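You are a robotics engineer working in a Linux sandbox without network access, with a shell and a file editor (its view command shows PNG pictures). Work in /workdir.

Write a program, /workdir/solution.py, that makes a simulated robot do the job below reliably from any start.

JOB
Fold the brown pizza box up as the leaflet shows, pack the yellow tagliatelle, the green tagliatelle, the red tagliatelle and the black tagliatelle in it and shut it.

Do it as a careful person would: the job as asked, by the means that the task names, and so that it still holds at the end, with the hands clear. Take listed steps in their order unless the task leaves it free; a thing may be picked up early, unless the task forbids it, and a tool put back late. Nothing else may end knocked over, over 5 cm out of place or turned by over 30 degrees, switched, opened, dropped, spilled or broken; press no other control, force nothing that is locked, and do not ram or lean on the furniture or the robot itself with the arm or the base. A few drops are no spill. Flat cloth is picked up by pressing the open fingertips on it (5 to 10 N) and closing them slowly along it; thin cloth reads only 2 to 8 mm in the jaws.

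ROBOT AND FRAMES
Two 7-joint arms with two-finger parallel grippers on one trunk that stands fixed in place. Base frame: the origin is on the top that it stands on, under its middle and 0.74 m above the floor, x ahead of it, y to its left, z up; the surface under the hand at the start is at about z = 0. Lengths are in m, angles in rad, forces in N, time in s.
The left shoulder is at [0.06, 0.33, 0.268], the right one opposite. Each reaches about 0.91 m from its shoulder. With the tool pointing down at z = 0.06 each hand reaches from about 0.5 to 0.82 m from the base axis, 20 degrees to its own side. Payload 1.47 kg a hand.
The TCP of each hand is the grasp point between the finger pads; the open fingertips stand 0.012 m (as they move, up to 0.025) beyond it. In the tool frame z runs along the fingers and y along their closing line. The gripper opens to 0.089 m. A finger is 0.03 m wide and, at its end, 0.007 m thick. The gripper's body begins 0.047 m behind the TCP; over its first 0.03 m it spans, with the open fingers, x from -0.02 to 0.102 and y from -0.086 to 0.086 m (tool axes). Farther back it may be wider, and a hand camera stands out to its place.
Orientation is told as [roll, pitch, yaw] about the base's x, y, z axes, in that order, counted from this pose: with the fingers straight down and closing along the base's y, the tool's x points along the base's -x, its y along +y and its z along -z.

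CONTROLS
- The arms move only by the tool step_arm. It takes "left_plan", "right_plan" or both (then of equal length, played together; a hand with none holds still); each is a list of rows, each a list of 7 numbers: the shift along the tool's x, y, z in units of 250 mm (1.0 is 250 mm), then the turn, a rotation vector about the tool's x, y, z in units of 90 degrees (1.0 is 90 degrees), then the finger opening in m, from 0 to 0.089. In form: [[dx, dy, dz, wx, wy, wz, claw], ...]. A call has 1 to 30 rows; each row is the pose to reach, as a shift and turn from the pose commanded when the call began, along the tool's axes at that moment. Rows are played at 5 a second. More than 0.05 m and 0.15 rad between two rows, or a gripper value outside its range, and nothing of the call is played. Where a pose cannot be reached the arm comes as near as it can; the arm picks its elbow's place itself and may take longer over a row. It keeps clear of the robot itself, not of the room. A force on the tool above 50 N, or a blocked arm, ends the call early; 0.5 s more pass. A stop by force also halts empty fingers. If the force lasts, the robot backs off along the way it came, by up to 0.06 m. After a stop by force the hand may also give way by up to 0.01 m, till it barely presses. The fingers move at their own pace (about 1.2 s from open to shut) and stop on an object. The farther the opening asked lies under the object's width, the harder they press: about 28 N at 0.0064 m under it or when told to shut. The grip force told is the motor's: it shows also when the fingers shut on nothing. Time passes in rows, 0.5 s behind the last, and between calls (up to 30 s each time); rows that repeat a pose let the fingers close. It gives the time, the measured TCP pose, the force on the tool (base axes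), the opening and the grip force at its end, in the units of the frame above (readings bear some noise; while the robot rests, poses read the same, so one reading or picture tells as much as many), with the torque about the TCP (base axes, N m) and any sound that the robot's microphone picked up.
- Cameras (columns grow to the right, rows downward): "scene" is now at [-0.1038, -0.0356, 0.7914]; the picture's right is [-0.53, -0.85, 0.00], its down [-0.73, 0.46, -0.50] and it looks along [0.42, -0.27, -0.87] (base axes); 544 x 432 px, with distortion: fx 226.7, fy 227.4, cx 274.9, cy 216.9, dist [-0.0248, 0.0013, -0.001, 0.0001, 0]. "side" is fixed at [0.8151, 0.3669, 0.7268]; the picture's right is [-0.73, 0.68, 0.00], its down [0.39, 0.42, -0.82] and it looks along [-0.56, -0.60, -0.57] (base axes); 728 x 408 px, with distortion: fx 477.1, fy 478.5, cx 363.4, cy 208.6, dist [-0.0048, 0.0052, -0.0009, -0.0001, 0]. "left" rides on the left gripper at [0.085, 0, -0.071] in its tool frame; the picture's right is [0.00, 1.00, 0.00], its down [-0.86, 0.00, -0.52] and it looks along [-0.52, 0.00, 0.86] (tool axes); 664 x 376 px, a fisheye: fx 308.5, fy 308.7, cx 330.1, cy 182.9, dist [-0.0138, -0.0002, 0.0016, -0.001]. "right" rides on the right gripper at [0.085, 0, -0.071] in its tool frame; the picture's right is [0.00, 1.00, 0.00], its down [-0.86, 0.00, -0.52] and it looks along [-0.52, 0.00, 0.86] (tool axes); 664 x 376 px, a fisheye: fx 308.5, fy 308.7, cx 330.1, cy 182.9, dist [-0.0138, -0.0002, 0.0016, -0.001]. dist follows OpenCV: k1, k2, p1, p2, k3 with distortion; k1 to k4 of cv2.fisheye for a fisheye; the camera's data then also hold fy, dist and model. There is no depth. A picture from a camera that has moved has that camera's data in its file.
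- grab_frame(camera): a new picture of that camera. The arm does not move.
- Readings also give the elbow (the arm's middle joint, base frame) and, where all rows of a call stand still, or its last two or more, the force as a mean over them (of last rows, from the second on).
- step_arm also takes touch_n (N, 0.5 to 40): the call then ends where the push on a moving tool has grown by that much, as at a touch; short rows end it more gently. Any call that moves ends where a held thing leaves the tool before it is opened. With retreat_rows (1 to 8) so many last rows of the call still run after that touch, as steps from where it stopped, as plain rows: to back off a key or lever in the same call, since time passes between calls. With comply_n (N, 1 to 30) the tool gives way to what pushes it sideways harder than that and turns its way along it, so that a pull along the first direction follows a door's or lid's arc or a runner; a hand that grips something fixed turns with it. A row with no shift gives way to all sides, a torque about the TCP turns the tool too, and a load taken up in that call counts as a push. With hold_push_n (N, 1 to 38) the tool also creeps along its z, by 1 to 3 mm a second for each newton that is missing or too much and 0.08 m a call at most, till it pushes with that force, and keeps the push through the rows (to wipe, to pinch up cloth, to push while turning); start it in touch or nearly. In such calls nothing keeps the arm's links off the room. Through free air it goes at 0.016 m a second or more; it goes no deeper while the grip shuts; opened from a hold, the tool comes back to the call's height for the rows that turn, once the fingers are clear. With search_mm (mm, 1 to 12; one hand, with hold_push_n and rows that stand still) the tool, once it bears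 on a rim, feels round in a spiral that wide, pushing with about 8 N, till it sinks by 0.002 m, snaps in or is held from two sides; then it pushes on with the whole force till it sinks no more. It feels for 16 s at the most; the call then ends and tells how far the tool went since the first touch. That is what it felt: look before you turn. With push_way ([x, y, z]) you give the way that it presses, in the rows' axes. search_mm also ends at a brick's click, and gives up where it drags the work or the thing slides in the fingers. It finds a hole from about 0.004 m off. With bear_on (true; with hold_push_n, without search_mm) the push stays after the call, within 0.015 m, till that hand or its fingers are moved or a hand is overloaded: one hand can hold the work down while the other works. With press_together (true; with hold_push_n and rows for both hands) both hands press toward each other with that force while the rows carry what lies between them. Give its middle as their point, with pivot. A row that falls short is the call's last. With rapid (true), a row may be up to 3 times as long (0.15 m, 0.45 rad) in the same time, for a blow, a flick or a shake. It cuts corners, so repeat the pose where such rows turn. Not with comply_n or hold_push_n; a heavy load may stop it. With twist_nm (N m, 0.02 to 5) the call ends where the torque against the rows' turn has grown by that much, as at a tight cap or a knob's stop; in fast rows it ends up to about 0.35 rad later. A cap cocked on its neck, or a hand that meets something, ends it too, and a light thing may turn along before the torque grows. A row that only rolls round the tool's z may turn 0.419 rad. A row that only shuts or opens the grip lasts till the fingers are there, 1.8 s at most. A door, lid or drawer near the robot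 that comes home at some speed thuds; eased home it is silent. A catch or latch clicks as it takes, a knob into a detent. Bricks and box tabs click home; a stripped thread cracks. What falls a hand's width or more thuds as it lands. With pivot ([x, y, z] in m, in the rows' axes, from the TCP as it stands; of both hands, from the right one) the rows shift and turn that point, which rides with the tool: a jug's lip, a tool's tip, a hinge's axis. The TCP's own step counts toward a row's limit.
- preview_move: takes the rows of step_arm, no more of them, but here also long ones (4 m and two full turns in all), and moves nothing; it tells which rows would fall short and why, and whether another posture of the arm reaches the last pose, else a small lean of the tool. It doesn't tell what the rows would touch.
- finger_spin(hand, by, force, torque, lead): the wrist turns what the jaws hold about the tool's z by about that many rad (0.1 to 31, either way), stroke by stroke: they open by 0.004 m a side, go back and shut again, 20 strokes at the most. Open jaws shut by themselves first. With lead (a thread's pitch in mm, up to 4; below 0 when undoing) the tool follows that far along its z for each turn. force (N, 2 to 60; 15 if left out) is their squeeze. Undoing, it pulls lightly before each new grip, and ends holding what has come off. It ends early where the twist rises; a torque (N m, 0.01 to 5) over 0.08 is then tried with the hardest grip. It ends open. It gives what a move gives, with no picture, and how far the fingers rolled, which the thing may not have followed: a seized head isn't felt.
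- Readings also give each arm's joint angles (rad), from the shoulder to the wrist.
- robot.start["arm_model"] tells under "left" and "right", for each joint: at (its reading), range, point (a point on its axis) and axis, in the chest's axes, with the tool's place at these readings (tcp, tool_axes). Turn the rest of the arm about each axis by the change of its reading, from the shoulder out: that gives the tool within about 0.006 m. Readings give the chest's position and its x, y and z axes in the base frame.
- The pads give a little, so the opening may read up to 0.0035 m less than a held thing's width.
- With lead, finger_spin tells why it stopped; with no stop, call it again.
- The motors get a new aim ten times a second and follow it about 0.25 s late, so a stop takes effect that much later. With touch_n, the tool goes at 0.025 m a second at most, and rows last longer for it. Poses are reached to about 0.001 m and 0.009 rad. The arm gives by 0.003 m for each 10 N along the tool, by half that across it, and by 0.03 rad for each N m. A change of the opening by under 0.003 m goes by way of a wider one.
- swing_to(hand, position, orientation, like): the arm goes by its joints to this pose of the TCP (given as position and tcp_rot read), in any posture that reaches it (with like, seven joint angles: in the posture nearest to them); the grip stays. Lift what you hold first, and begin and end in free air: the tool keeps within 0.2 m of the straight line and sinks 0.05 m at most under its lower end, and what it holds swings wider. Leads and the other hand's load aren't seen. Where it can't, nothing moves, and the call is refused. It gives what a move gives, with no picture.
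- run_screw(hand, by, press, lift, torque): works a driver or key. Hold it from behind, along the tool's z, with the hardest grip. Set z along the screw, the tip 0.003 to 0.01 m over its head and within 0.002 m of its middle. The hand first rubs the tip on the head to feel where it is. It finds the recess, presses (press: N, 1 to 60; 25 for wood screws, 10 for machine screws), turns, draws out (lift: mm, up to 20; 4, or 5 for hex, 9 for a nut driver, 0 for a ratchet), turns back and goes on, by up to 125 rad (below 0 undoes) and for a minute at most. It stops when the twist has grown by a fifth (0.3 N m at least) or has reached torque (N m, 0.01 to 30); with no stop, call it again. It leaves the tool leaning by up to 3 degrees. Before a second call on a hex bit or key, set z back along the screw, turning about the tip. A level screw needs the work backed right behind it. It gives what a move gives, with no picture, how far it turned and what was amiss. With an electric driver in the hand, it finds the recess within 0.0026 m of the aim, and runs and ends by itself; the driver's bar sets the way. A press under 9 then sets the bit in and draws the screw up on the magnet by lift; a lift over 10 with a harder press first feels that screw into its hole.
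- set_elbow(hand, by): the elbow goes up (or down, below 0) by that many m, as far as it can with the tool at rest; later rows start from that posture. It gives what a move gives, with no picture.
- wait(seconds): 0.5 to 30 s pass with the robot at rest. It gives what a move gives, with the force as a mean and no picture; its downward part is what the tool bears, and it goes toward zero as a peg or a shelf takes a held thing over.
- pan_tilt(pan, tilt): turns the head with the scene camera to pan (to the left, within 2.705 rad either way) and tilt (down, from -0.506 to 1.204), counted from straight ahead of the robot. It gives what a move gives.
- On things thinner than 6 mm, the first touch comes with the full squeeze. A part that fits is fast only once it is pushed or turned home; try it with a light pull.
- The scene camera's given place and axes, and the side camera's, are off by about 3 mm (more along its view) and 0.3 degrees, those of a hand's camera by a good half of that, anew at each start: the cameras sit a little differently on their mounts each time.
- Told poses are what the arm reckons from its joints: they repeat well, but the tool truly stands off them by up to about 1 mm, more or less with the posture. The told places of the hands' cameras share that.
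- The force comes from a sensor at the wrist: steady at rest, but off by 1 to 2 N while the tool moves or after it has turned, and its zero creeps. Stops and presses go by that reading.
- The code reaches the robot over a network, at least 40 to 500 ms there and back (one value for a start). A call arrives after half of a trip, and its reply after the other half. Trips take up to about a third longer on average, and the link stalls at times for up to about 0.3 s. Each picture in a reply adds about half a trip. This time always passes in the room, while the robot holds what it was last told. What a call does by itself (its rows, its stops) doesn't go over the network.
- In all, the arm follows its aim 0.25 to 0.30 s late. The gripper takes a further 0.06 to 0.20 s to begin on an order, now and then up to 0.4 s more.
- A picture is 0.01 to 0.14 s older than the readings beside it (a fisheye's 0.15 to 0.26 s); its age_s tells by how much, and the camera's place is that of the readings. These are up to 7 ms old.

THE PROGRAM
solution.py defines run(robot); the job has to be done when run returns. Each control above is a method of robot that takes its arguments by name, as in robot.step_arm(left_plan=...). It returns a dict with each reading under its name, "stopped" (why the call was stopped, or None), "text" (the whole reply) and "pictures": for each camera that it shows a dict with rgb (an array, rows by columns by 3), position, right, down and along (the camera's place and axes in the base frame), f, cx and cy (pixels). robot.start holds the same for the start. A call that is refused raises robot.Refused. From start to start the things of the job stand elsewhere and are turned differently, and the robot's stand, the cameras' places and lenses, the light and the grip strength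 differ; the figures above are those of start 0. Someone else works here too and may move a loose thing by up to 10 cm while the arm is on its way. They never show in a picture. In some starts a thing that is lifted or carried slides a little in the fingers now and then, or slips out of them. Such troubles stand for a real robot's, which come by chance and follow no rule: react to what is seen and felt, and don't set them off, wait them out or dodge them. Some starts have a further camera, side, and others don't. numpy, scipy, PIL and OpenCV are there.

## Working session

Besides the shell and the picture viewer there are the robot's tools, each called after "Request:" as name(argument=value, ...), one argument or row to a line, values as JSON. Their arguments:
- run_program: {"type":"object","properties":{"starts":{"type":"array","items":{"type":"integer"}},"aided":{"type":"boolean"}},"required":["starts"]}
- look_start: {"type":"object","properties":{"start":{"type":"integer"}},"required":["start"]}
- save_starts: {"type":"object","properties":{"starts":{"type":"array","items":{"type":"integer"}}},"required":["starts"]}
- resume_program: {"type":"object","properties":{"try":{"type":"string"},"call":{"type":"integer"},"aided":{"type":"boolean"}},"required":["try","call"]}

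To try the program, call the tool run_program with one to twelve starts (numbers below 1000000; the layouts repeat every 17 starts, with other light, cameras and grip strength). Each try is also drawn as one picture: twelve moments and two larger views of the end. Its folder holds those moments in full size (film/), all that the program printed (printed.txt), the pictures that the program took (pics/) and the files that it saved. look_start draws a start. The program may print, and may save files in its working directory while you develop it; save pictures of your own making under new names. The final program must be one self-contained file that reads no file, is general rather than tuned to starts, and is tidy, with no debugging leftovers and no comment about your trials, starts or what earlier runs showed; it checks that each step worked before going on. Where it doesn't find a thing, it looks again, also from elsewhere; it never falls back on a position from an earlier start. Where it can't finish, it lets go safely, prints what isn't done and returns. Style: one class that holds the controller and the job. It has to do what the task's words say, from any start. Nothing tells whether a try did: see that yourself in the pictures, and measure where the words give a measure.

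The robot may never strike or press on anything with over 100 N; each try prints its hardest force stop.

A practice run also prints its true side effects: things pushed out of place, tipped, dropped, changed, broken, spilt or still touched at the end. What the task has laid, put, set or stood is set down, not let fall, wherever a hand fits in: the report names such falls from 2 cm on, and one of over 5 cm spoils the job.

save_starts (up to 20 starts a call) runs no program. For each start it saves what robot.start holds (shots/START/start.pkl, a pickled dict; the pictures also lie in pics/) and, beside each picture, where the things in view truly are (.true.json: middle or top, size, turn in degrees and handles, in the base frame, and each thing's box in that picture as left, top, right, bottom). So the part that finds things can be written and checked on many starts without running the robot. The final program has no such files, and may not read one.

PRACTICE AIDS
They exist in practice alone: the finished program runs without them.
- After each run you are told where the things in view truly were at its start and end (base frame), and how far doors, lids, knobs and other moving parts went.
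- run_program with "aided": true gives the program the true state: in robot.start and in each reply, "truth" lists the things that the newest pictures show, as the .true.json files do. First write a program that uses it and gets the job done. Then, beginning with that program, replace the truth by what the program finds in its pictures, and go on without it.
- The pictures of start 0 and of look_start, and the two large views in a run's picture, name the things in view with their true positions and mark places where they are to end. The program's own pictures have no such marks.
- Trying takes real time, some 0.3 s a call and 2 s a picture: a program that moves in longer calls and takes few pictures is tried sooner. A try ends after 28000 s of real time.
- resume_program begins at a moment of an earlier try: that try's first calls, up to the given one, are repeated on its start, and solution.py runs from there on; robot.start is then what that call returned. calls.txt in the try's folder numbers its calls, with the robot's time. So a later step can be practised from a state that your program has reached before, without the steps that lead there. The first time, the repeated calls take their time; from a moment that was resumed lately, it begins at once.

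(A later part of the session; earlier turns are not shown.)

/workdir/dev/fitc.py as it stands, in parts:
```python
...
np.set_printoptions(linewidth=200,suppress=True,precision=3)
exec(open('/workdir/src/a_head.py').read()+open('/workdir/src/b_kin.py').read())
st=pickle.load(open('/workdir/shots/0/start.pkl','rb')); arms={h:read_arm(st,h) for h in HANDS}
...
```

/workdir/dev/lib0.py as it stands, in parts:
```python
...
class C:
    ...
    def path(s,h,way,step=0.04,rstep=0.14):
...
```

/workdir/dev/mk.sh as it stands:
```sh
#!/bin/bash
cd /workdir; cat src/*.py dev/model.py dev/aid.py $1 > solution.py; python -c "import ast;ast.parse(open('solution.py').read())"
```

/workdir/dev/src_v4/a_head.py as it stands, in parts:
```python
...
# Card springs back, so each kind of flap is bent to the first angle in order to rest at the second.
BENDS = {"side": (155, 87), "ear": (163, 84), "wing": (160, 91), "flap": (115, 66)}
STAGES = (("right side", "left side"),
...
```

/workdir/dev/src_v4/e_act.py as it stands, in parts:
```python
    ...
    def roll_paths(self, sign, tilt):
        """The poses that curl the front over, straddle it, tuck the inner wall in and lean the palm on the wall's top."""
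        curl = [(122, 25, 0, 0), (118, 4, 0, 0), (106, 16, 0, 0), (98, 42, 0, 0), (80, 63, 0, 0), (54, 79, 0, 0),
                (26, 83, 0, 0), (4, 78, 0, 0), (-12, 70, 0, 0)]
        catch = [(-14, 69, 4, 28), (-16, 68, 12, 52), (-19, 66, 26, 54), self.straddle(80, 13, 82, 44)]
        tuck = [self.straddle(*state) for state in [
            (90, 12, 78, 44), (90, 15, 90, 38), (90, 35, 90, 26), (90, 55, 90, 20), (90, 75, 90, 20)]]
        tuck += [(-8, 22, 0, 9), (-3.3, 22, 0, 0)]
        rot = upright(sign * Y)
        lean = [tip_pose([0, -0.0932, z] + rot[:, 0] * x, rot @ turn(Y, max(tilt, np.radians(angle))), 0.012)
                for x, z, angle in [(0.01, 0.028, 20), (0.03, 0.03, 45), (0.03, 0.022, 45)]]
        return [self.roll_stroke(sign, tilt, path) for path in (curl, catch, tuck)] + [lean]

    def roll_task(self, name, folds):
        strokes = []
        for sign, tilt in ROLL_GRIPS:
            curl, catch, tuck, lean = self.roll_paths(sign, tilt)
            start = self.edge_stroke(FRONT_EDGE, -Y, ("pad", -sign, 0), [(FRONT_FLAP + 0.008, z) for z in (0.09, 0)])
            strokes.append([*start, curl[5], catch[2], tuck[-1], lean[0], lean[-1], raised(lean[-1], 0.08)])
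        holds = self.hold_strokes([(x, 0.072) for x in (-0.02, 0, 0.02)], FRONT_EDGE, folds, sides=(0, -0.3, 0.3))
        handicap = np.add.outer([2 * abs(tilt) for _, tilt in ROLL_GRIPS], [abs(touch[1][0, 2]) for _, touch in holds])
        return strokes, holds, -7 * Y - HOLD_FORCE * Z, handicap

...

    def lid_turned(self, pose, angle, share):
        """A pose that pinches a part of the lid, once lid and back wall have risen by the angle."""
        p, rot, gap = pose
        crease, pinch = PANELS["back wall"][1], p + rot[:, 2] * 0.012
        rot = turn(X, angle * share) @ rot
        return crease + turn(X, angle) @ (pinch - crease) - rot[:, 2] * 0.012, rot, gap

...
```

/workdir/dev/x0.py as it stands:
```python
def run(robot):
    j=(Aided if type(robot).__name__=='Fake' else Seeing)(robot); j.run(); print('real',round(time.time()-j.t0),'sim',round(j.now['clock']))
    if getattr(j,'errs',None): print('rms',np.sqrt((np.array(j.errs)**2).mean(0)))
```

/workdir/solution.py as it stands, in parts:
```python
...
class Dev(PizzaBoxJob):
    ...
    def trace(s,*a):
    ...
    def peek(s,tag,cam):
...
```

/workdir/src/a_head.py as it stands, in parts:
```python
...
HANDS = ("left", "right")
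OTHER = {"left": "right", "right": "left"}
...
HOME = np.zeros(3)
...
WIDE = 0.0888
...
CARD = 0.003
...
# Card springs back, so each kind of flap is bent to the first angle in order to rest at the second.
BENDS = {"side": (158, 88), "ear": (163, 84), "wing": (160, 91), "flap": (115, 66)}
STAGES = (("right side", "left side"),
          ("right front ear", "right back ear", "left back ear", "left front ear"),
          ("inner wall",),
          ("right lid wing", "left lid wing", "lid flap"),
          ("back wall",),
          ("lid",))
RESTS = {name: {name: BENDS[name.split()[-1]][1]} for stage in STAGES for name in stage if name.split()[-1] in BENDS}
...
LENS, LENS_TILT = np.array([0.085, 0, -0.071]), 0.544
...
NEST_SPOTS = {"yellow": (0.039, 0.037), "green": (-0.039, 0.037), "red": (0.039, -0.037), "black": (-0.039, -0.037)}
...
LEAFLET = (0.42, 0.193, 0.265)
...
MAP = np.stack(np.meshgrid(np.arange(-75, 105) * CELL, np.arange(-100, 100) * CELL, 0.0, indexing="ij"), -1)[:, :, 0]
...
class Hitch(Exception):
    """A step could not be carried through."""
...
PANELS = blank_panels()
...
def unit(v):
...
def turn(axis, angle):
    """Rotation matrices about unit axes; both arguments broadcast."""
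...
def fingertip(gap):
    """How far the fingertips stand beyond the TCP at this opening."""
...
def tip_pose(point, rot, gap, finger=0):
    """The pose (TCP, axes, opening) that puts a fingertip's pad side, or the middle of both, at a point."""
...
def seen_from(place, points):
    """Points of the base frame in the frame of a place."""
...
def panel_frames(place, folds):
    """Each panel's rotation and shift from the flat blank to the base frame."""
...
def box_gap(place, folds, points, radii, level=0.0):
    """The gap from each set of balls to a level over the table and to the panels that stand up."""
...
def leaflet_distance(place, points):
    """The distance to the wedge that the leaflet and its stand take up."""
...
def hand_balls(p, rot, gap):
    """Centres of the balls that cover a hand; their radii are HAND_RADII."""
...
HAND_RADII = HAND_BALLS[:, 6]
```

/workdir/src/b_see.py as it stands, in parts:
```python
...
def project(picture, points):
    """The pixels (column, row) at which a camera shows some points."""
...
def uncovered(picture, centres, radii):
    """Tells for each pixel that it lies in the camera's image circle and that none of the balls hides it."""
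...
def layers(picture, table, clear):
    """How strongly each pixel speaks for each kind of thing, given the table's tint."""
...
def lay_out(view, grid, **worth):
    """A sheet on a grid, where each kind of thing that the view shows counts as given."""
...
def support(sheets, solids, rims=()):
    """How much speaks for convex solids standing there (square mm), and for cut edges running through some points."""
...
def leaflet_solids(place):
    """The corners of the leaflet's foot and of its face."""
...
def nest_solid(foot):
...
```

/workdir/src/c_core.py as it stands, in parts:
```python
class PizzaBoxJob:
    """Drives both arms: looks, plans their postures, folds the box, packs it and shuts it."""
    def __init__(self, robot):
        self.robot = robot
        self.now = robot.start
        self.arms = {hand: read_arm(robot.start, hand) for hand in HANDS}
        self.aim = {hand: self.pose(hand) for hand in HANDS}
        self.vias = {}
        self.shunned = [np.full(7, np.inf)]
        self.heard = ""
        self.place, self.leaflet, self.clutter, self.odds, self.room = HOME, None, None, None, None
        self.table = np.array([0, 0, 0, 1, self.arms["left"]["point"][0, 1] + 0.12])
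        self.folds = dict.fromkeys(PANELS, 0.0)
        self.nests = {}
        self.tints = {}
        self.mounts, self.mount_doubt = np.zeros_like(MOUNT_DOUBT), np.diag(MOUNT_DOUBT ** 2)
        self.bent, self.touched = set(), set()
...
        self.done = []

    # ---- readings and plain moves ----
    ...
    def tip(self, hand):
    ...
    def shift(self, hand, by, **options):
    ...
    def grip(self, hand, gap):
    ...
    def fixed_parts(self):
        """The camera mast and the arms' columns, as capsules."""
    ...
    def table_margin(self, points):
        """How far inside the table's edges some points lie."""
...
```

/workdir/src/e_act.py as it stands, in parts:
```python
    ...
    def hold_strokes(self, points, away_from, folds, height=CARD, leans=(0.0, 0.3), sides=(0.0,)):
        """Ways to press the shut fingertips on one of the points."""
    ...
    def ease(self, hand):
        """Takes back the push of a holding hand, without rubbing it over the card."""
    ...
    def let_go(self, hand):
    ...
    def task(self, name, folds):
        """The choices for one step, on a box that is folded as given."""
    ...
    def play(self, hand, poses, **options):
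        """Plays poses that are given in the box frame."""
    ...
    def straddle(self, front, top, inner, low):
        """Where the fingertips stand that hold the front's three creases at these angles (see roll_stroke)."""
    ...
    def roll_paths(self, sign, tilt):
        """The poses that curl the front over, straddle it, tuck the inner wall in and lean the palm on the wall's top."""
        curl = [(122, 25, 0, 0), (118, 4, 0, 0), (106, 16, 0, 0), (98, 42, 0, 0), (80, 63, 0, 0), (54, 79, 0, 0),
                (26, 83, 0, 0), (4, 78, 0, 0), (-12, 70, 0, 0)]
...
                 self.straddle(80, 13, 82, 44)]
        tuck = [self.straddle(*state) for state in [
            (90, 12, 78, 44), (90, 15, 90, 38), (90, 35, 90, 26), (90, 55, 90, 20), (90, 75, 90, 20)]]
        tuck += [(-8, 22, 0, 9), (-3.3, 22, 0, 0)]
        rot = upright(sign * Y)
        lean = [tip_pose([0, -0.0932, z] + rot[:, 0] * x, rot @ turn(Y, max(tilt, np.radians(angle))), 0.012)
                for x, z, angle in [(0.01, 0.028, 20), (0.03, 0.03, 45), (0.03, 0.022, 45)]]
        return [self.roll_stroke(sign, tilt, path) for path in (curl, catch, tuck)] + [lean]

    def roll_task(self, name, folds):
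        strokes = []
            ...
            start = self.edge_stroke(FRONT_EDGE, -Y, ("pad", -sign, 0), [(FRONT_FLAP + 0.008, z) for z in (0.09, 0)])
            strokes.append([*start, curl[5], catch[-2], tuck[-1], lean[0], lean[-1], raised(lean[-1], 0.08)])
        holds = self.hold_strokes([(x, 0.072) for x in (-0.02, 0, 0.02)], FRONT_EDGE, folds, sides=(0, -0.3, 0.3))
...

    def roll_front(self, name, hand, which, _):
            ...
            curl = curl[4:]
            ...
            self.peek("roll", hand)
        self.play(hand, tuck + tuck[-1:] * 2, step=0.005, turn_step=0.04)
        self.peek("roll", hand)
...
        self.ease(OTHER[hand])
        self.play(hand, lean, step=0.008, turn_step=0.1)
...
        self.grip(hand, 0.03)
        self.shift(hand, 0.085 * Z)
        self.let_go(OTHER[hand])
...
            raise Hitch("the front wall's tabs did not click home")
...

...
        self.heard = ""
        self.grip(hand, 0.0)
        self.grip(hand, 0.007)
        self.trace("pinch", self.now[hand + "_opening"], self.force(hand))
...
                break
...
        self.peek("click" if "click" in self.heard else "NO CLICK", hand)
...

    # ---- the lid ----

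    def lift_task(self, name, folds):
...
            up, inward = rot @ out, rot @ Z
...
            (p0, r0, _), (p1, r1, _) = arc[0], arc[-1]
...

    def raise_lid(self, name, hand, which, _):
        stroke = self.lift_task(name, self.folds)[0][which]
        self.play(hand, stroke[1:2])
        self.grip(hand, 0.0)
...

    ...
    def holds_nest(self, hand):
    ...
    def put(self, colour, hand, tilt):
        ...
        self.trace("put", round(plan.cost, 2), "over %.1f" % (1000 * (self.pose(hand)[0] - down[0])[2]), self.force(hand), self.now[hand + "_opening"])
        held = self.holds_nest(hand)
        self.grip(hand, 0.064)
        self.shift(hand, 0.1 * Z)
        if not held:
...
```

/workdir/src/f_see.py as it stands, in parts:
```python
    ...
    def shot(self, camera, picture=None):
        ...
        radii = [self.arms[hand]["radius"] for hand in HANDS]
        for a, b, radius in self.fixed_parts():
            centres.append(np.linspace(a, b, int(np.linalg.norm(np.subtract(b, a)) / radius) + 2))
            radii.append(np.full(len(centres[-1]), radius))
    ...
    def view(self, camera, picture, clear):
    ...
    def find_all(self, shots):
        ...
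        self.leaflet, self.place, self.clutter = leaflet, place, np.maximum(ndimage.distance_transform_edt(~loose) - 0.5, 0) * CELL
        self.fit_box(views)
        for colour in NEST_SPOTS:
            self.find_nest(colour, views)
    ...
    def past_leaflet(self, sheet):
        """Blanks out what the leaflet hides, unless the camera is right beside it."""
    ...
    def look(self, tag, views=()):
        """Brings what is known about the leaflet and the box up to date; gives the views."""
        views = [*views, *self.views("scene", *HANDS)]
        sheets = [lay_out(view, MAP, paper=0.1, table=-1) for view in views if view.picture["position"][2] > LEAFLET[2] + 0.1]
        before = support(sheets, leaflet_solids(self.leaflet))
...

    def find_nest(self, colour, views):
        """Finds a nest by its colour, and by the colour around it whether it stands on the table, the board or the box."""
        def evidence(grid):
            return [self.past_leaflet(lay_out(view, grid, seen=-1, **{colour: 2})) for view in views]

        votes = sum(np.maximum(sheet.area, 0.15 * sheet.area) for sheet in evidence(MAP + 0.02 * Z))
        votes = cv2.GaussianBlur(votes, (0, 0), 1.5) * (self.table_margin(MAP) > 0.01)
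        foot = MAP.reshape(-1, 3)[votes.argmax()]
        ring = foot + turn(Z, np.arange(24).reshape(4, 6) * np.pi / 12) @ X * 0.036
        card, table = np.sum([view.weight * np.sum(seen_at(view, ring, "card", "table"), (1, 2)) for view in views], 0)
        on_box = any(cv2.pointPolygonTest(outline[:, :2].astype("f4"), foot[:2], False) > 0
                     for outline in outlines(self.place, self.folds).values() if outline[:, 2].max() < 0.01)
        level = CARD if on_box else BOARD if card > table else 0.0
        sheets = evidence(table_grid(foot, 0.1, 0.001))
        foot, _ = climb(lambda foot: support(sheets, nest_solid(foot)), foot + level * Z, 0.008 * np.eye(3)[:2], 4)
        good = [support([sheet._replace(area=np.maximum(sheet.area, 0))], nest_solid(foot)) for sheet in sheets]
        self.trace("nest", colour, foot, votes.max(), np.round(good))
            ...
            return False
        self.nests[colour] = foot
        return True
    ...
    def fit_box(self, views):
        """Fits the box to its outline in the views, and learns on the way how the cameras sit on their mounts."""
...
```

View /workdir/pics/m.png

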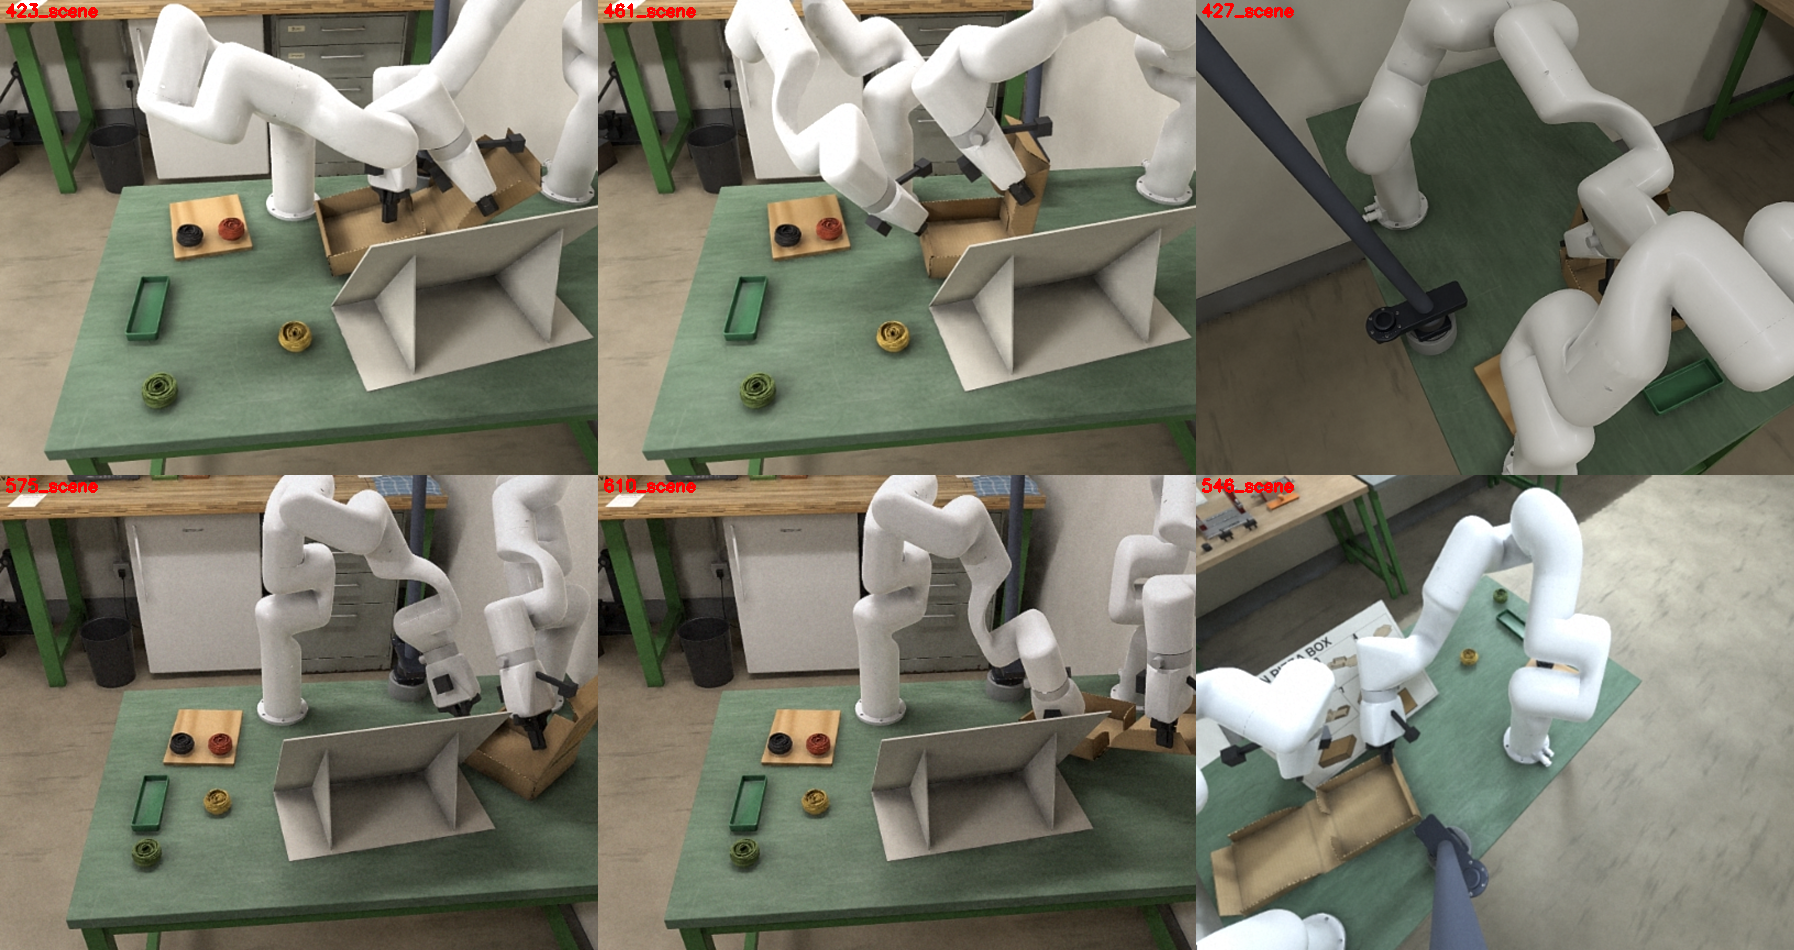

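```bash
cd /workdir && python - <<'E'
import re
s=open('src/e_act.py').read()
old=s[s.index("        catch = [(-14, 69, 4, 28)"):s.index("        tuck = [self.straddle(*state)")]
s=s.replace(old,"""        catch = [(-13, 70, 0, 22), (-14, 70, 0, 44), *[(-15, 69, 2, 64)] * 4, (-16, 68, 12, 64), (-19, 66, 26, 64),
                 self.straddle(80, 13, 82, 44)]
""")
s=s.replace("strokes.append([*start, curl[5], catch[2], tuck[-1]","strokes.append([*start, curl[5], catch[-2], tuck[-1]")
old=s[s.index("        self.play(hand, tuck + tuck[-1:] * 2"):s.index("    # ---- the lid ----")]
s=s.replace(old,'''        self.play(hand, tuck + tuck[-1:] * 2, step=0.005, turn_step=0.04)
        self.peek("roll", hand)
        if self.now[hand + "_opening"] > 0.028:
            raise Hitch("a finger caught on the front wall")
        self.ease(OTHER[hand])
        self.play(hand, lean, step=0.008, turn_step=0.1)
        clicked = any(self.push_home(hand) for _ in range(3))
        self.grip(hand, 0.03)
        self.shift(hand, 0.085 * Z)
        self.let_go(OTHER[hand])
        if not clicked:
            raise Hitch("the front wall's tabs did not click home")
        self.locked = True

    def push_home(self, hand):
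        """Pinches the double wall and bears down on it, giving way sideways; tells whether its tabs clicked."""
        self.heard = ""
        self.grip(hand, 0.0)
        self.grip(hand, 0.007)
        self.trace("pinch", self.now[hand + "_opening"], self.force(hand))
        for _ in range(14):
            if "click" in self.heard:
                break
            force = self.force(hand)
            self.shift(hand, np.clip(force * [1, 1, 0] / 6000, -0.002, 0.002) - min(0.003, (44 - force[2]) / 3500) * Z)
        self.peek("click" if "click" in self.heard else "NO CLICK", hand)
        self.shift(hand, 0.012 * Z, step=0.006)
        return "click" in self.heard

''')
old=s[s.index("    def lid_turned("):s.index("    def raise_lid(")]
s=s.replace(old,'''    def lift_task(self, name, folds):
        frames, strokes = panel_frames(HOME, {**folds, "back wall": 0, "lid": 0}), []
        hinge, start = PANELS["back wall"][1], np.clip(folds["back wall"], 0, 40)
        for side, lean, sign in itertools.product(HANDS, (0.25, 0.5, 0.75), (1, -1)):
            (rot, shift), (_, crease, out, _) = frames[side + " lid wing"], PANELS[side + " lid wing"]
            up, inward = rot @ out, rot @ Z
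            tool = turn(inward, lean * np.sign(out[0])) @ np.column_stack([np.cross(sign * inward, -up), sign * inward, -up])
            p = tip_pose(rot @ (crease + (0.01 + 0.015 * np.sin(lean)) * out - 0.045 * Y) + shift, tool, 0.0)[0]
            arc = [(hinge + spin @ (p - hinge), spin @ tool, 0.0) for spin in turn(X, np.radians(np.linspace(start, 88, 13)))]
            (p0, r0, _), (p1, r1, _) = arc[0], arc[-1]
            strokes.append([(p0 + 0.07 * Z, r0, 0.04), (p0, r0, 0.04), *arc, (p1 - 0.045 * Y + 0.02 * Z, r1, 0.04)])
        points = [(x, -0.02) for x in (-0.04, 0, 0.04)]
        return strokes, self.hold_strokes(points, 0.3 * Y, {**folds, "back wall": 90}, CARD, (0.1, 0.4), (0, -0.45, 0.45)), -25 * Z

''')
open('src/e_act.py','w').write(s)
s=open('src/a_head.py').read()
s=s.replace('"side": (155, 87)','"side": (158, 88)')
open('src/a_head.py','w').write(s)
s=open('src/c_core.py').read()
s=s.replace("        self.done = []\n","        self.locked = False\n        self.done = []\n")
open('src/c_core.py','w').write(s)
E
dev/mk.sh dev/x0.py; cat dev/fake.py dev/dry.sh; python - <<'E'
exec(open('/workdir/solution.py').read())
j=PizzaBoxJob.__new__(PizzaBoxJob)
f={**dict.fromkeys(PANELS,0.0),**{k:v for st in STAGES[:4] for n in st for k,v in RESTS[n].items()}}
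st,ho,_=j.lift_task('back wall',f); print(len(st),len(ho))
for s in st[::2]:
    print([ (p*1000).round() for p,_,_ in (s[1],s[-2])], s[1][1][:,2], s[-2][1][:,2], box_gap(HOME,{**f,'right lid wing':0,'left lid wing':0},hand_balls(*s[1])[None],HAND_RADII), box_gap(HOME,f,hand_balls(*s[1])[None,6:],HAND_RADII[6:]))
for s in st[1::2]: print(box_gap(HOME,f,hand_balls(*s[1])[None,6:],HAND_RADII[6:]),box_gap(HOME,{**f,'back wall':88},hand_balls(*s[-2])[None,6:],HAND_RADII[6:]))
E
```

```text
import sys,pickle,json,glob,time
import numpy as np
class Fake:
    class Refused(Exception): pass
    def __init__(s,n,ns):
        s.ns=ns; s.start=pickle.load(open('/workdir/shots/%d/start.pkl'%n,'rb')); tr={}
        for f in glob.glob('/workdir/shots/%d/pics/*.true.json'%n):
            for t in json.load(open(f))['things']: tr[t['name']]=t
        s.start['truth']=list(tr.values()); s.state=dict(s.start); s.state['truth']=[]; s.arms={h:ns['read_arm'](s.start,h) for h in('left','right')}
    def set(s,h,q):
        p,R=s.ns['forward'](s.arms[h],q)[:2]; s.state[h+'_joint angles']=list(q); s.state[h+'_position']=list(p)
        s.state[h+'_tcp_rot']=list(s.ns['Rotation'].from_matrix(R@s.ns['TOOL_DOWN']).as_euler('xyz'))
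    def swing_to(s,hand,position,orientation,like):
        s.state['clock']+=0.9+np.abs(np.array(like)-s.state[hand+'_joint angles']).max()/0.88; s.set(hand,np.array(like)); return dict(s.state)
    def step_arm(s,left_plan=None,right_plan=None,**kw):
        Rot=s.ns['Rotation']
        for h,rows in(('left',left_plan),('right',right_plan)):
            if rows is None: continue
            q=np.array(s.state[h+'_joint angles']); p,R=s.ns['forward'](s.arms[h],q)[:2]
            for r in rows: q=s.ns['follow'](s.arms[h],q,p+R@np.array(r[:3])*0.25,R@Rot.from_rotvec(np.array(r[3:6])*np.pi/2).as_matrix())
            g=rows[-1][6]; s.set(h,q); s.state[h+'_opening']=0.054 if g==0.049 else max(g,0.001); s.state[h+'_grasp_force']=10*(g==0.049); s.state['text']='click'; s.state['clock']+=0.6+0.2*len(rows); s.state[h+'_contact_force']=[0,0,25]
        return dict(s.state)
    def wait(s,seconds):
        s.state["clock"]+=seconds; return dict(s.state)
    def grab_frame(s,camera): return {'truth':[]}
if __name__=='__main__':
    ns={}; exec(compile(open('/workdir/solution.py').read(),'/workdir/solution.py','exec'),ns); ns['Dev'].verbose=len(sys.argv)>2; ns['Aided'].press=lambda s,h,hold,push:s.play(h,hold[1:]); ns['Aided'].pry=lambda s,h,o,l:(s.play(h,s.edge_stroke(*o,[(l,0.01),(l/2,l)])),0)[1]; ns['run'](Fake(int(sys.argv[1]),ns))
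#!/bin/bash
# dry runs of the given layouts, summarised
mkdir -p /tmp/dry; cd /tmp/dry
echo "$@" | tr ' ' '\n' | OMP_NUM_THREADS=1 xargs -P 2 -I{} sh -c 'python /workdir/dev/fake.py {} v > {}.txt 2>&1'
for n in "$@"; do echo "$n: drags $(grep -c ' drag ' $n.txt) slides $(grep -c ' slide ' $n.txt) noroute $(grep -c 'NO ROUTE' $n.txt) hitch $(grep -c HITCH $n.txt) | $(grep STEP $n.txt | sed -E 's/.*STEP [a-z ]+ ([0-9.]+) .*/\1/' | tr '\n' ' ')| $(tail -2 $n.txt | tr '\n' ' ' | sed 's/The box is folded, packed and shut./OK/' | cut -c1-150)"; done
12 54
[array([-86., 216.,  39.]), array([-86.,  64., 122.])] [-0.017 -0.247 -0.969] [-0.017  0.96  -0.281] [0.019] [0.023]
[array([-86., 222.,  40.]), array([-86.,  62., 128.])] [-0.015 -0.479 -0.877] [-0.015  0.86  -0.51 ] [0.003] [-0.]
[array([-86., 226.,  39.]), array([-86.,  63., 133.])] [-0.013 -0.682 -0.732] [-0.013  0.707 -0.707] [-0.021] [-0.021]
[array([ 86., 216.,  39.]), array([ 86.,  64., 122.])] [ 0.017 -0.247 -0.969] [ 0.017  0.96  -0.281] [0.019] [0.039]
[array([ 86., 222.,  40.]), array([ 86.,  62., 128.])] [ 0.015 -0.479 -0.877] [ 0.015  0.86  -0.51 ] [0.021] [0.033]
[array([ 86., 226.,  39.]), array([ 86.,  63., 133.])] [ 0.013 -0.682 -0.732] [ 0.013  0.707 -0.707] [0.021] [0.021]
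[0.039] [-0.016]
[0.033] [0.013]
[0.021] [0.021]
[0.023] [0.023]
[-0.] [-0.]
[-0.021] [-0.021]
```

```bash
cd /workdir && python - <<'E'
s=open('src/e_act.py').read()
s=s.replace("itertools.product(HANDS, (0.25, 0.5, 0.75), (1, -1)):","itertools.product(HANDS, (0.45, 0.62, 0.8), (1, -1)):")
s=s.replace("""            strokes.append([(p0 + 0.07 * Z, r0, 0.04), (p0, r0, 0.04), *arc, (p1 - 0.045 * Y + 0.02 * Z, r1, 0.04)])
""","""            if box_gap(HOME, {**folds, "back wall": 0}, hand_balls(p, tool, 0.04)[6:], HAND_RADII[6:]) > 0.003:
                strokes.append([(p0 + 0.07 * Z, r0, 0.04), (p0, r0, 0.04), *arc, (p1 - 0.045 * Y + 0.02 * Z, r1, 0.04)])
""")
s=s.replace("""    def raise_lid(self, name, hand, which, _):
        stroke = self.lift_task(name, self.folds)[0][which]
""","""    def raise_lid(self, name, hand, which, task):
        stroke = task.strokes[which]
""")
open('src/e_act.py','w').write(s)
E
dev/mk.sh dev/x0.py; time timeout 570 dev/dry.sh 0 1 5 6 8 14; grep -h -B6 "STEP back" /tmp/dry/{0,1,5,6,8,14}.txt | grep -E "here|STEP back|slide"
```

```text
0: drags 1 slides 7 noroute 1 hitch 0 | 1.68 2.11 0.39 0.55 1.49 3.66 2.11 0.55 1.94 2.69 3.08 1.44 | OK real 88 sim 480 
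1: drags 1 slides 8 noroute 0 hitch 0 | 2.97 2.38 1.83 1.18 2.63 1.66 2.84 0.62 4.02 4.07 3.25 1.29 | OK real 124 sim 490 
5: drags 1 slides 9 noroute 42 hitch 7 | 4.88 3.57 1.63 1.81 1.55 1.44 4.21 0.66 3.69 2.88 2.95 1.84 2.34 2.34 2.34 2.34 2.34 2.34 | Not finished: could not fold the lid. real 257 sim 871 
6: drags 0 slides 9 noroute 1 hitch 0 | 2.33 1.84 1.36 1.75 1.69 1.43 2.49 1.52 2.13 2.02 2.75 2.46 | OK real 73 sim 491 
8: drags 1 slides 8 noroute 0 hitch 0 | 1.32 2.31 0.47 0.7 1.32 2.56 1.41 0.75 2.33 2.34 5.03 1.54 | OK real 95 sim 499 
14: drags 0 slides 8 noroute 0 hitch 0 | 1.23 2.58 1.37 1.89 2.1 2.97 2.75 1.22 0.73 1.48 1.99 2.36 | OK real 89 sim 496 
326    STEP back wall 3.08 left 4 [-0.011 -0.022  0.031]
339    STEP back wall 3.25 right 5 [-0.051 -0.021  0.031]
380    STEP back wall 2.95 right 5 [-0.011 -0.022  0.031]
343    STEP back wall 2.75 left 5 [-0.051 -0.021  0.031]
341    STEP back wall 5.03 left 4 [-0.051 -0.021  0.031]
339    slide 1.81 left 1 [   0.26     0.17  -360.898] 11
354    here back wall 1.99
360    STEP back wall 1.99 left 7 [-0.051 -0.021  0.031]
real	6m22.766s
user	10m47.680s
sys	0m57.759s
```

```bash
cd /workdir && cat > dev/ld.py <<'E'
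import sys,glob,pickle,os
os.environ['OMP_NUM_THREADS']='1'
exec(compile(''.join(open(f).read() for f in sorted(glob.glob('/workdir/src/*.py'))),'src','exec'))
np.set_printoptions(linewidth=200,suppress=True,precision=3)
def short(n): return ''.join(w[0] for w in n.split()).upper()
class Off(PizzaBoxJob):
    def __init__(s): s.locked=False
    def trace(s,*a): pass
    def log(s,*a,**k): pass
def load(f,which='before'):
    d=pickle.load(open(f,'rb')); j=Off()
    for k,v in d[which].items(): setattr(j,k,v)
    views=[]
    for cam,pic,clear in d['shots']:
        pic={**pic,'rgb':cv2.imdecode(pic['rgb'],1)}; h,w=pic['rgb'].shape[:2]
        views.append(j.view(cam,pic,np.unpackbits(clear)[:h*w].reshape(h,w)>0))
    return j,views,d
E
cat > /tmp/a.py <<'E'
exec(open('/workdir/dev/ld.py').read())
for run in sys.argv[1:]:
    fs=sorted(glob.glob('/workdir/runs/%s/look*.pkl'%run)); L=pickle.load(open(fs[0],'rb'))['after']['leaflet']; out=[]
    for f in fs[1:45:2]:
        j,views,d=load(f)
        sheets=[lay_out(v,MAP,table=1) for v in views if v.picture['position'][2]>LEAFLET[2]+0.1]
        out.append([support(sheets,leaflet_solids(L+dd)) for dd in ([0,0,0],[0.05,0,0],[-0.05,0,0],[0,0.05,0],[0,-0.05,0])])
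    out=np.array(out); print(run,np.sort(out[:,0])[-5:].round(),'median moved',np.median(out,0).round())
E
(python /tmp/a.py 048_start34 048_start35 048_start36 048_start39 &  python /tmp/a.py 048_start40 048_start42 048_start49; wait); grep -E "STEP lid|HITCH|turn |here lid" /tmp/dry/5.txt | head -8
```

```text
048_start40 [1643. 1798. 2314. 2404. 3970.] median moved [ 628.  731. 3542. 2750. 3507.]
048_start42 [ 4161.  4597.  4739.  5547. 11600.] median moved [ 3836.  8398. 16079.  6088. 11796.]
048_start49 [3158. 3178. 3187. 3198. 3249.] median moved [2257. 8648. 8855. 5042. 6125.]
048_start34 [7465. 7483. 7490. 7491. 8968.] median moved [ 2262. 11830. 17837.  8376.  8908.]
048_start35 [1363. 1396. 1731. 1806. 4796.] median moved [  904. 11626.  3037.  5441.  8154.]
048_start36 [5111. 5180. 5285. 5318. 5354.] median moved [2514. 1016. 7913. 3596. 6449.]
048_start39 [2950. 3301. 4910. 7543. 8311.] median moved [1151.  302. 4756. 1124. 6159.]
252    here lid flap 2.34
268    here lid flap 0.66
274    STEP lid flap 0.66 left 6 [0.031 0.166 0.03 ]
397    here lid 5.02
423    here lid 2.01
506    here lid 1.84
512    STEP lid 1.84 left 34 [ 0.    -0.106  0.085]
538    turn right 1.11 8 0.014
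```

```bash
cd /workdir && python - <<'E'
s=open('src/f_see.py').read()
old=s[s.index("        sheets = [lay_out(view, MAP, paper=0.1"):s.index("        self.fit_box(views)\n        self.touched = set()")]
s=s.replace(old,"").replace("about the leaflet and the box up to date","about the box up to date")
open('src/f_see.py','w').write(s)
E
for s in 36 39 49; do echo == $s; cat runs/048_start$s/printed.txt runs/048_start$s/trace.txt | grep -E "black|HITCH it|NEST" | sort -s -n -k1,1 | head -9 | cut -c1-120; done; ls runs/048_start{36,39,49}/nest* | wc -l
```

```text
== 36
Not finished: could not pack the black tagliatelle.
14 nest black [ 0.142 -0.558  0.012] 2.5026412 [ 697. 2804.    0.  775. 2251. 2006.  274.    0.]
14 nest error black [-5. -4.  0.]
846 HITCH it slipped out of the fingers
900 nest error black [189. 350.  -9.]
900 HITCH it is not where it was
900 nest error black [189. 349.  -9.]
900 pick black 1.37 right -0.55
900 nest black [ 0.336 -0.204  0.003] 0.8588074 [6292.]
== 39
Not finished: could not pack the black tagliatelle.
16 nest black [ 0.19  -0.563  0.012] 3.2856631 [   0. 2810.    0.  972. 2306. 2125. 2630.    0.]
16 nest error black [-2. -2.  0.]
1243 pick black 2.05 right 0.55
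1243 nest black [ 0.192 -0.562  0.012] 0.7879989 [2850.]
1243 nest error black [ 0. -1.  0.]
1271 nest error black [300. 126.   9.]
1271 nest error black [296. 128.   9.]
1271 nest error black [300. 126.   9.]
== 49
Not finished: could not pack the black tagliatelle.
12 nest black [ 0.252 -0.528  0.012] 3.1789107 [ 910. 2761.    0.    0. 2185. 2311. 2631.    0.]
12 nest error black [-3. -3.  0.]
681 nest error black [-327. -171.  -12.]
681 HITCH it is not where it was
681 pick black 0.83 right -0.3
681 nest black [-0.072 -0.696  0.   ] 0.93440896 [5363.]
681 nest black [ 0.258 -0.528  0.012] 1.0367244 [ 880.    0. 3245.]
681 nest error black [ 3. -3.  0.]
27
```

```bash
cd /workdir && cat > /tmp/b.py <<'E'
exec(open('/workdir/dev/ld.py').read())
fs=[]
for run in ('36','39','49','35','34'):
    g=[f for f in sorted(glob.glob('/workdir/runs/048_start%s/nest*.pkl'%run)) if pickle.load(open(f,'rb'))['colour']=='black']; fs+=g[:1]
items=[(load(f)[1][0],f) for f in fs[:3]]
for run in ('39','35'):
    g=[f for f in sorted(glob.glob('/workdir/runs/048_start%s/look*.pkl'%run)) if pickle.load(open(f,'rb'))['tag']=='packed']
    j,views,d=load(g[3]); items+=[(v,g[3]) for v in views[:3]]
ims=[]
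for v,f in items:
    im=v.picture['rgb'][...,::-1].copy(); m=v.layers['black']>0
    e=m&~ndimage.binary_erosion(m); im[e]=(0,0,255); im[v.layers['seen']==0]//=2; im[v.layers['seen']==0,0]+=60
    c=np.zeros((376,664,3),np.uint8); c[:min(376,im.shape[0]),:im.shape[1]]=im[:376]; cv2.putText(c,f[-28:]+v.camera,(5,15),0,0.5,(0,255,255),1); ims.append(c)
cv2.imwrite('/workdir/pics/m.png',np.vstack([np.hstack(ims[k:k+3]) for k in (0,3,6)]))
E
python /tmp/b.py
```

```text
(no output)
```

View /workdir/pics/m.png

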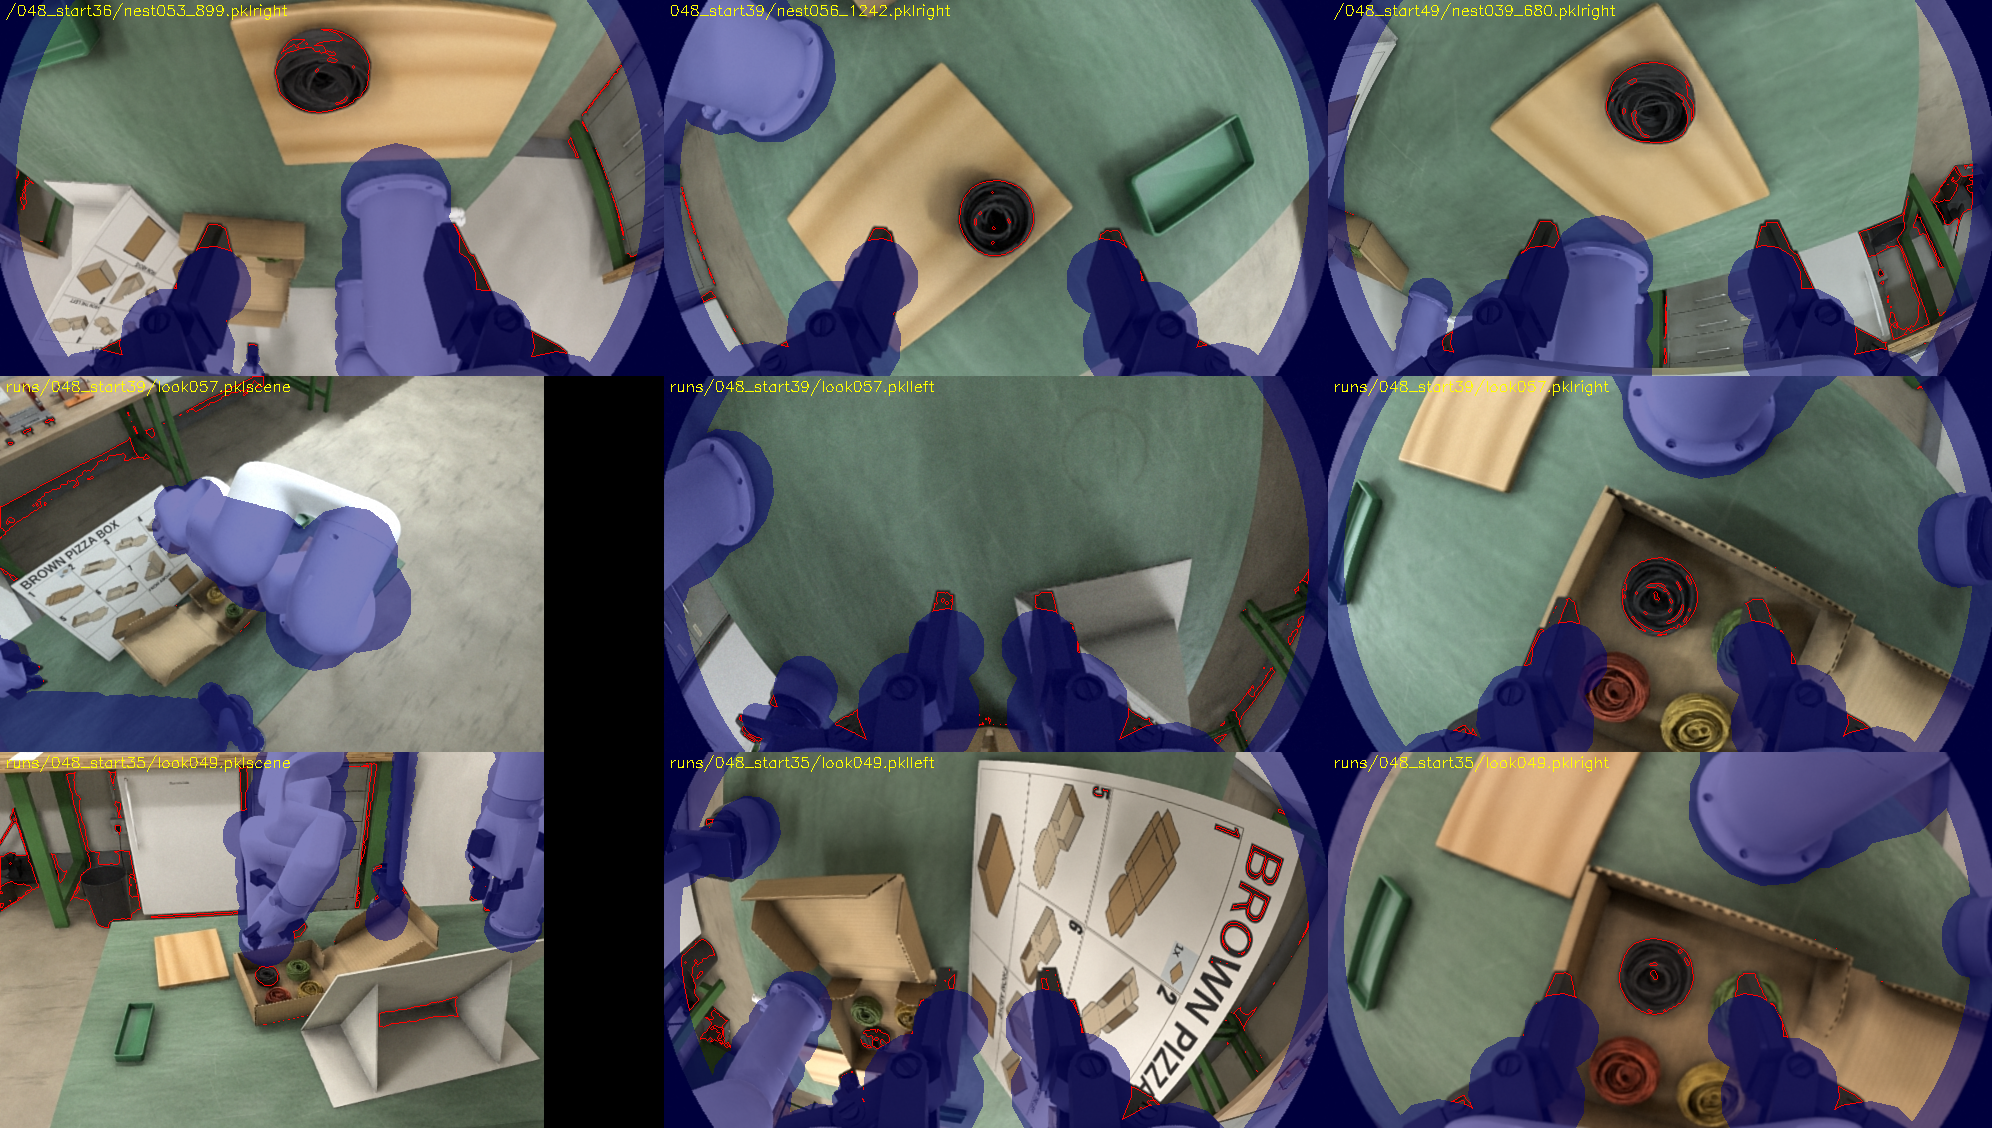

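```bash
cd /workdir && python - <<'E'
s=open('src/f_see.py').read()
s=s.replace("""        for a, b, radius in self.fixed_parts():
            centres.append""","""        for p, rot, gap in map(self.pose, HANDS):
            centres.append(p + (FINGER_BALLS * [1, gap / 2 + 0.004, 1] + fingertip(gap) * Z) @ rot.T)
            radii.append(np.full(len(FINGER_BALLS), 0.01))
        for a, b, radius in self.fixed_parts():
            centres.append""")
old=s[s.index("    def find_nest("):s.index("        ring = foot + turn(Z, np.arange(24)")]
s=s.replace(old,'''    def find_nest(self, colour, views):
        """Finds a nest by its colour, and by the colour around it whether it stands on the table, the board or the box."""
        def evidence(grid):
            sheets = [self.past_leaflet(lay_out(view, grid, seen=-1, **{colour: 2})) for view in views]
            return [sheet._replace(area=sheet.area * np.clip(4 * unit(sheet.eye - grid)[..., 2] - 1.6, 0, 1).astype("f4"))
                    for sheet in sheets]

        votes = sum(np.maximum(sheet.area, 0.15 * sheet.area) for sheet in evidence(MAP + 0.02 * Z))
        votes = cv2.GaussianBlur(votes, (0, 0), 1.5) - cv2.GaussianBlur(np.maximum(votes, 0), (0, 0), 5)
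        votes *= (self.table_margin(MAP) > 0.01) * (leaflet_distance(self.leaflet, MAP) > 0.01)
        if colour in self.nests:
            votes *= 1 + np.exp(-(np.linalg.norm(MAP - self.nests[colour], axis=-1) / 0.1) ** 2)
        foot = MAP.reshape(-1, 3)[votes.argmax()]
''')
old=s[s.index("        good = [support([sheet._replace(area=np.maximum"):s.index("        self.nests[colour] = foot")]
s=s.replace(old,'''        inside, near = ([support([sheet._replace(area=np.maximum(sheet.area, 0))], solid) for sheet in sheets]
                        for solid in (nest_solid(foot), 1.8 * nest_solid(HOME) + foot))
        self.trace("nest", colour, foot, votes.max(), np.round(inside), np.round(near))
        if sum(inside) < max(1000, 0.7 * sum(near)):
            return False
''')
open('src/f_see.py','w').write(s)
s=open('src/a_head.py').read()
s+="FINGER_BALLS = np.array(list(itertools.product((-0.009, 0.009), (-1, 1), (-0.005, -0.017, -0.029, -0.041))))\n"
open('src/a_head.py','w').write(s)
s=open('src/e_act.py').read()
s=s.replace("""        held = self.holds_nest(hand)
        self.grip(hand, 0.064)""","""        held = self.holds_nest(hand)
        self.nests[colour] = self.tip(hand) * [1, 1, 0] + CARD * Z
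        self.grip(hand, 0.064)""")
open('src/e_act.py','w').write(s)
E
cat > /tmp/b.py <<'E'
exec(open('/workdir/dev/ld.py').read())
def remask(v,gap):
    if v.camera not in HANDS: return v
    pic=v.picture; ax=np.array([pic['right'],pic['down'],pic['along']]).T; loc=np.array([[0,1,0],[-np.cos(LENS_TILT),0,-np.sin(LENS_TILT)],[-np.sin(LENS_TILT),0,np.cos(LENS_TILT)]]).T
    rot=ax@loc.T; p=pic['position']-rot@LENS
    c=uncovered(pic,p+(FINGER_BALLS*[1,gap/2+0.004,1]+fingertip(gap)*Z)@rot.T,np.full(16,0.01))
    return v._replace(layers={k:l*c for k,l in v.layers.items()})
for run in sys.argv[1:]:
    out=[]; n=0
    for f in sorted(glob.glob('/workdir/runs/%s/*.pkl'%run)):
        d=pickle.load(open(f,'rb'))
        if 'colour' in d: j,views,d=load(f); cols=[d['colour']]; views=[remask(views[0],0.078)]
        elif d['tag'] in('survey','packed'):
            j,views,d=load(f,'after'); cols=list(NEST_SPOTS)
            if d['tag']=='survey': j.nests={}; views=[remask(v,WIDE) for v in views]
            else:
                views=[remask(v,d['now'].get(v.camera+'_opening',0)) for v in views]
                cols=[c for c in cols if np.abs(seen_from(j.place,np.array(d['known'][c+' tagliatelle']['centre']))).max()<0.09][-1:]
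        else: continue
        for c in cols:
            t=d['known'][c+' tagliatelle']; t=np.array([*t['centre'][:2],t['foot_top_z'][0]]); tr=[]; j.trace=lambda *a:tr.append(a)
            if d.get('tag')!='survey': j.nests[c]=t+[0.02,0.02,0]
            ok=j.find_nest(c,views); e=1000*(tr[0][2]-t); n+=1
            if not ok or np.abs(e).max()>6: print(run[-2:],os.path.basename(f),c,ok,e.round(),*tr[0][3:])
            else: out.append(sum(tr[0][4])/sum(tr[0][5]))
    print(run,n,'least ratio',min(out))
E
(python /tmp/b.py 048_start34 048_start35 048_start36 048_start39 > /tmp/o1 &  python /tmp/b.py 048_start40 048_start42 048_start48 048_start49 > /tmp/o2; wait); cat /tmp/o1 /tmp/o2
```

```text
048_start34 12 least ratio 0.8534650890651411
048_start35 12 least ratio 0.8984097287184284
36 look053.pkl red False [-1070.  -795.    -3.] 0.0 [0. 0. 0.] [0. 0. 0.]
36 nest053_899.pkl black True [-1. -8.  0.] 1.2855906 [3552.] [3552.]
36 nest054_907.pkl black False [-129.  455.  -12.] 0.056689702 [184.] [205.]
36 nest055_911.pkl black True [-1. -8.  0.] 1.2398012 [3463.] [3463.]
36 nest056_914.pkl black True [-1. -8.  0.] 1.2804849 [3466.] [3466.]
36 nest057_917.pkl black True [-2. -8.  0.] 1.2828549 [3498.] [3498.]
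36 nest058_920.pkl black True [-1. -8.  0.] 1.2584412 [3492.] [3492.]
36 nest059_923.pkl black True [-1. -8.  0.] 1.260593 [3497.] [3497.]
36 nest060_925.pkl black True [-1. -8.  0.] 1.2436596 [3497.] [3497.]
048_start36 28 least ratio 0.971834559756407
048_start39 19 least ratio 0.9864389753892516
048_start40 4 least ratio 0.9802072058141333
42 nest055_884.pkl yellow True [-1.  7.  0.] 1.2493007 [2955.] [2956.]
048_start42 12 least ratio 0.9391076115485564
048_start48 14 least ratio 0.9508043396932285
49 nest040_683.pkl black True [ 6. -4.  0.] 1.1196723 [3165.] [3165.]
49 nest044_692.pkl black True [ 6. -4.  0.] 1.1068449 [3244.] [3247.]
048_start49 26 least ratio 0.9172826918174867
```

```bash
cd /workdir && cat > /tmp/c.py <<'E'
exec(open('/workdir/dev/ld.py').read())
ims=[]
for f in ('36/nest055_911','49/nest040_683','42/nest055_884'):
    j,views,d=load('/workdir/runs/048_start%s.pkl'%f); v=views[0]; c=d['colour']; t=d['known'][c+' tagliatelle']; print(t)
    im=cv2.resize(v.picture['rgb'][...,::-1],None,fx=3,fy=3); m=cv2.resize(v.layers[c],None,fx=3,fy=3)>0.5; im[m&~ndimage.binary_erosion(m)]=(0,0,255)
    px=project(v.picture,nest_solid(np.array([*t['centre'][:2],t['foot_top_z'][0]]))[0])*3+1
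    for p in px: cv2.circle(im,tuple(int(x) for x in p),2,(0,255,0),-1)
    x,y=px.mean(0).astype(int); im=np.pad(im,((250,250),(250,250),(0,0))); ims.append(im[y:y+500,x:x+500])
cv2.imwrite('/workdir/pics/m.png',np.hstack(ims))
E
python /tmp/c.py
```

```text
{'name': 'black tagliatelle', 'centre': [0.147, -0.554, 0.026], 'size': [0.055, 0.054, 0.028], 'yaw': -145.0, 'tilt': 0, 'foot_top_z': [0.012, 0.04]}
{'name': 'black tagliatelle', 'centre': [0.255, -0.525, 0.026], 'size': [0.055, 0.054, 0.028], 'yaw': -147.0, 'tilt': 0, 'foot_top_z': [0.012, 0.04]}
{'name': 'yellow tagliatelle', 'centre': [0.383, -0.482, 0.014], 'size': [0.055, 0.054, 0.028], 'yaw': 65.0, 'tilt': 0, 'foot_top_z': [0.0, 0.028]}
```

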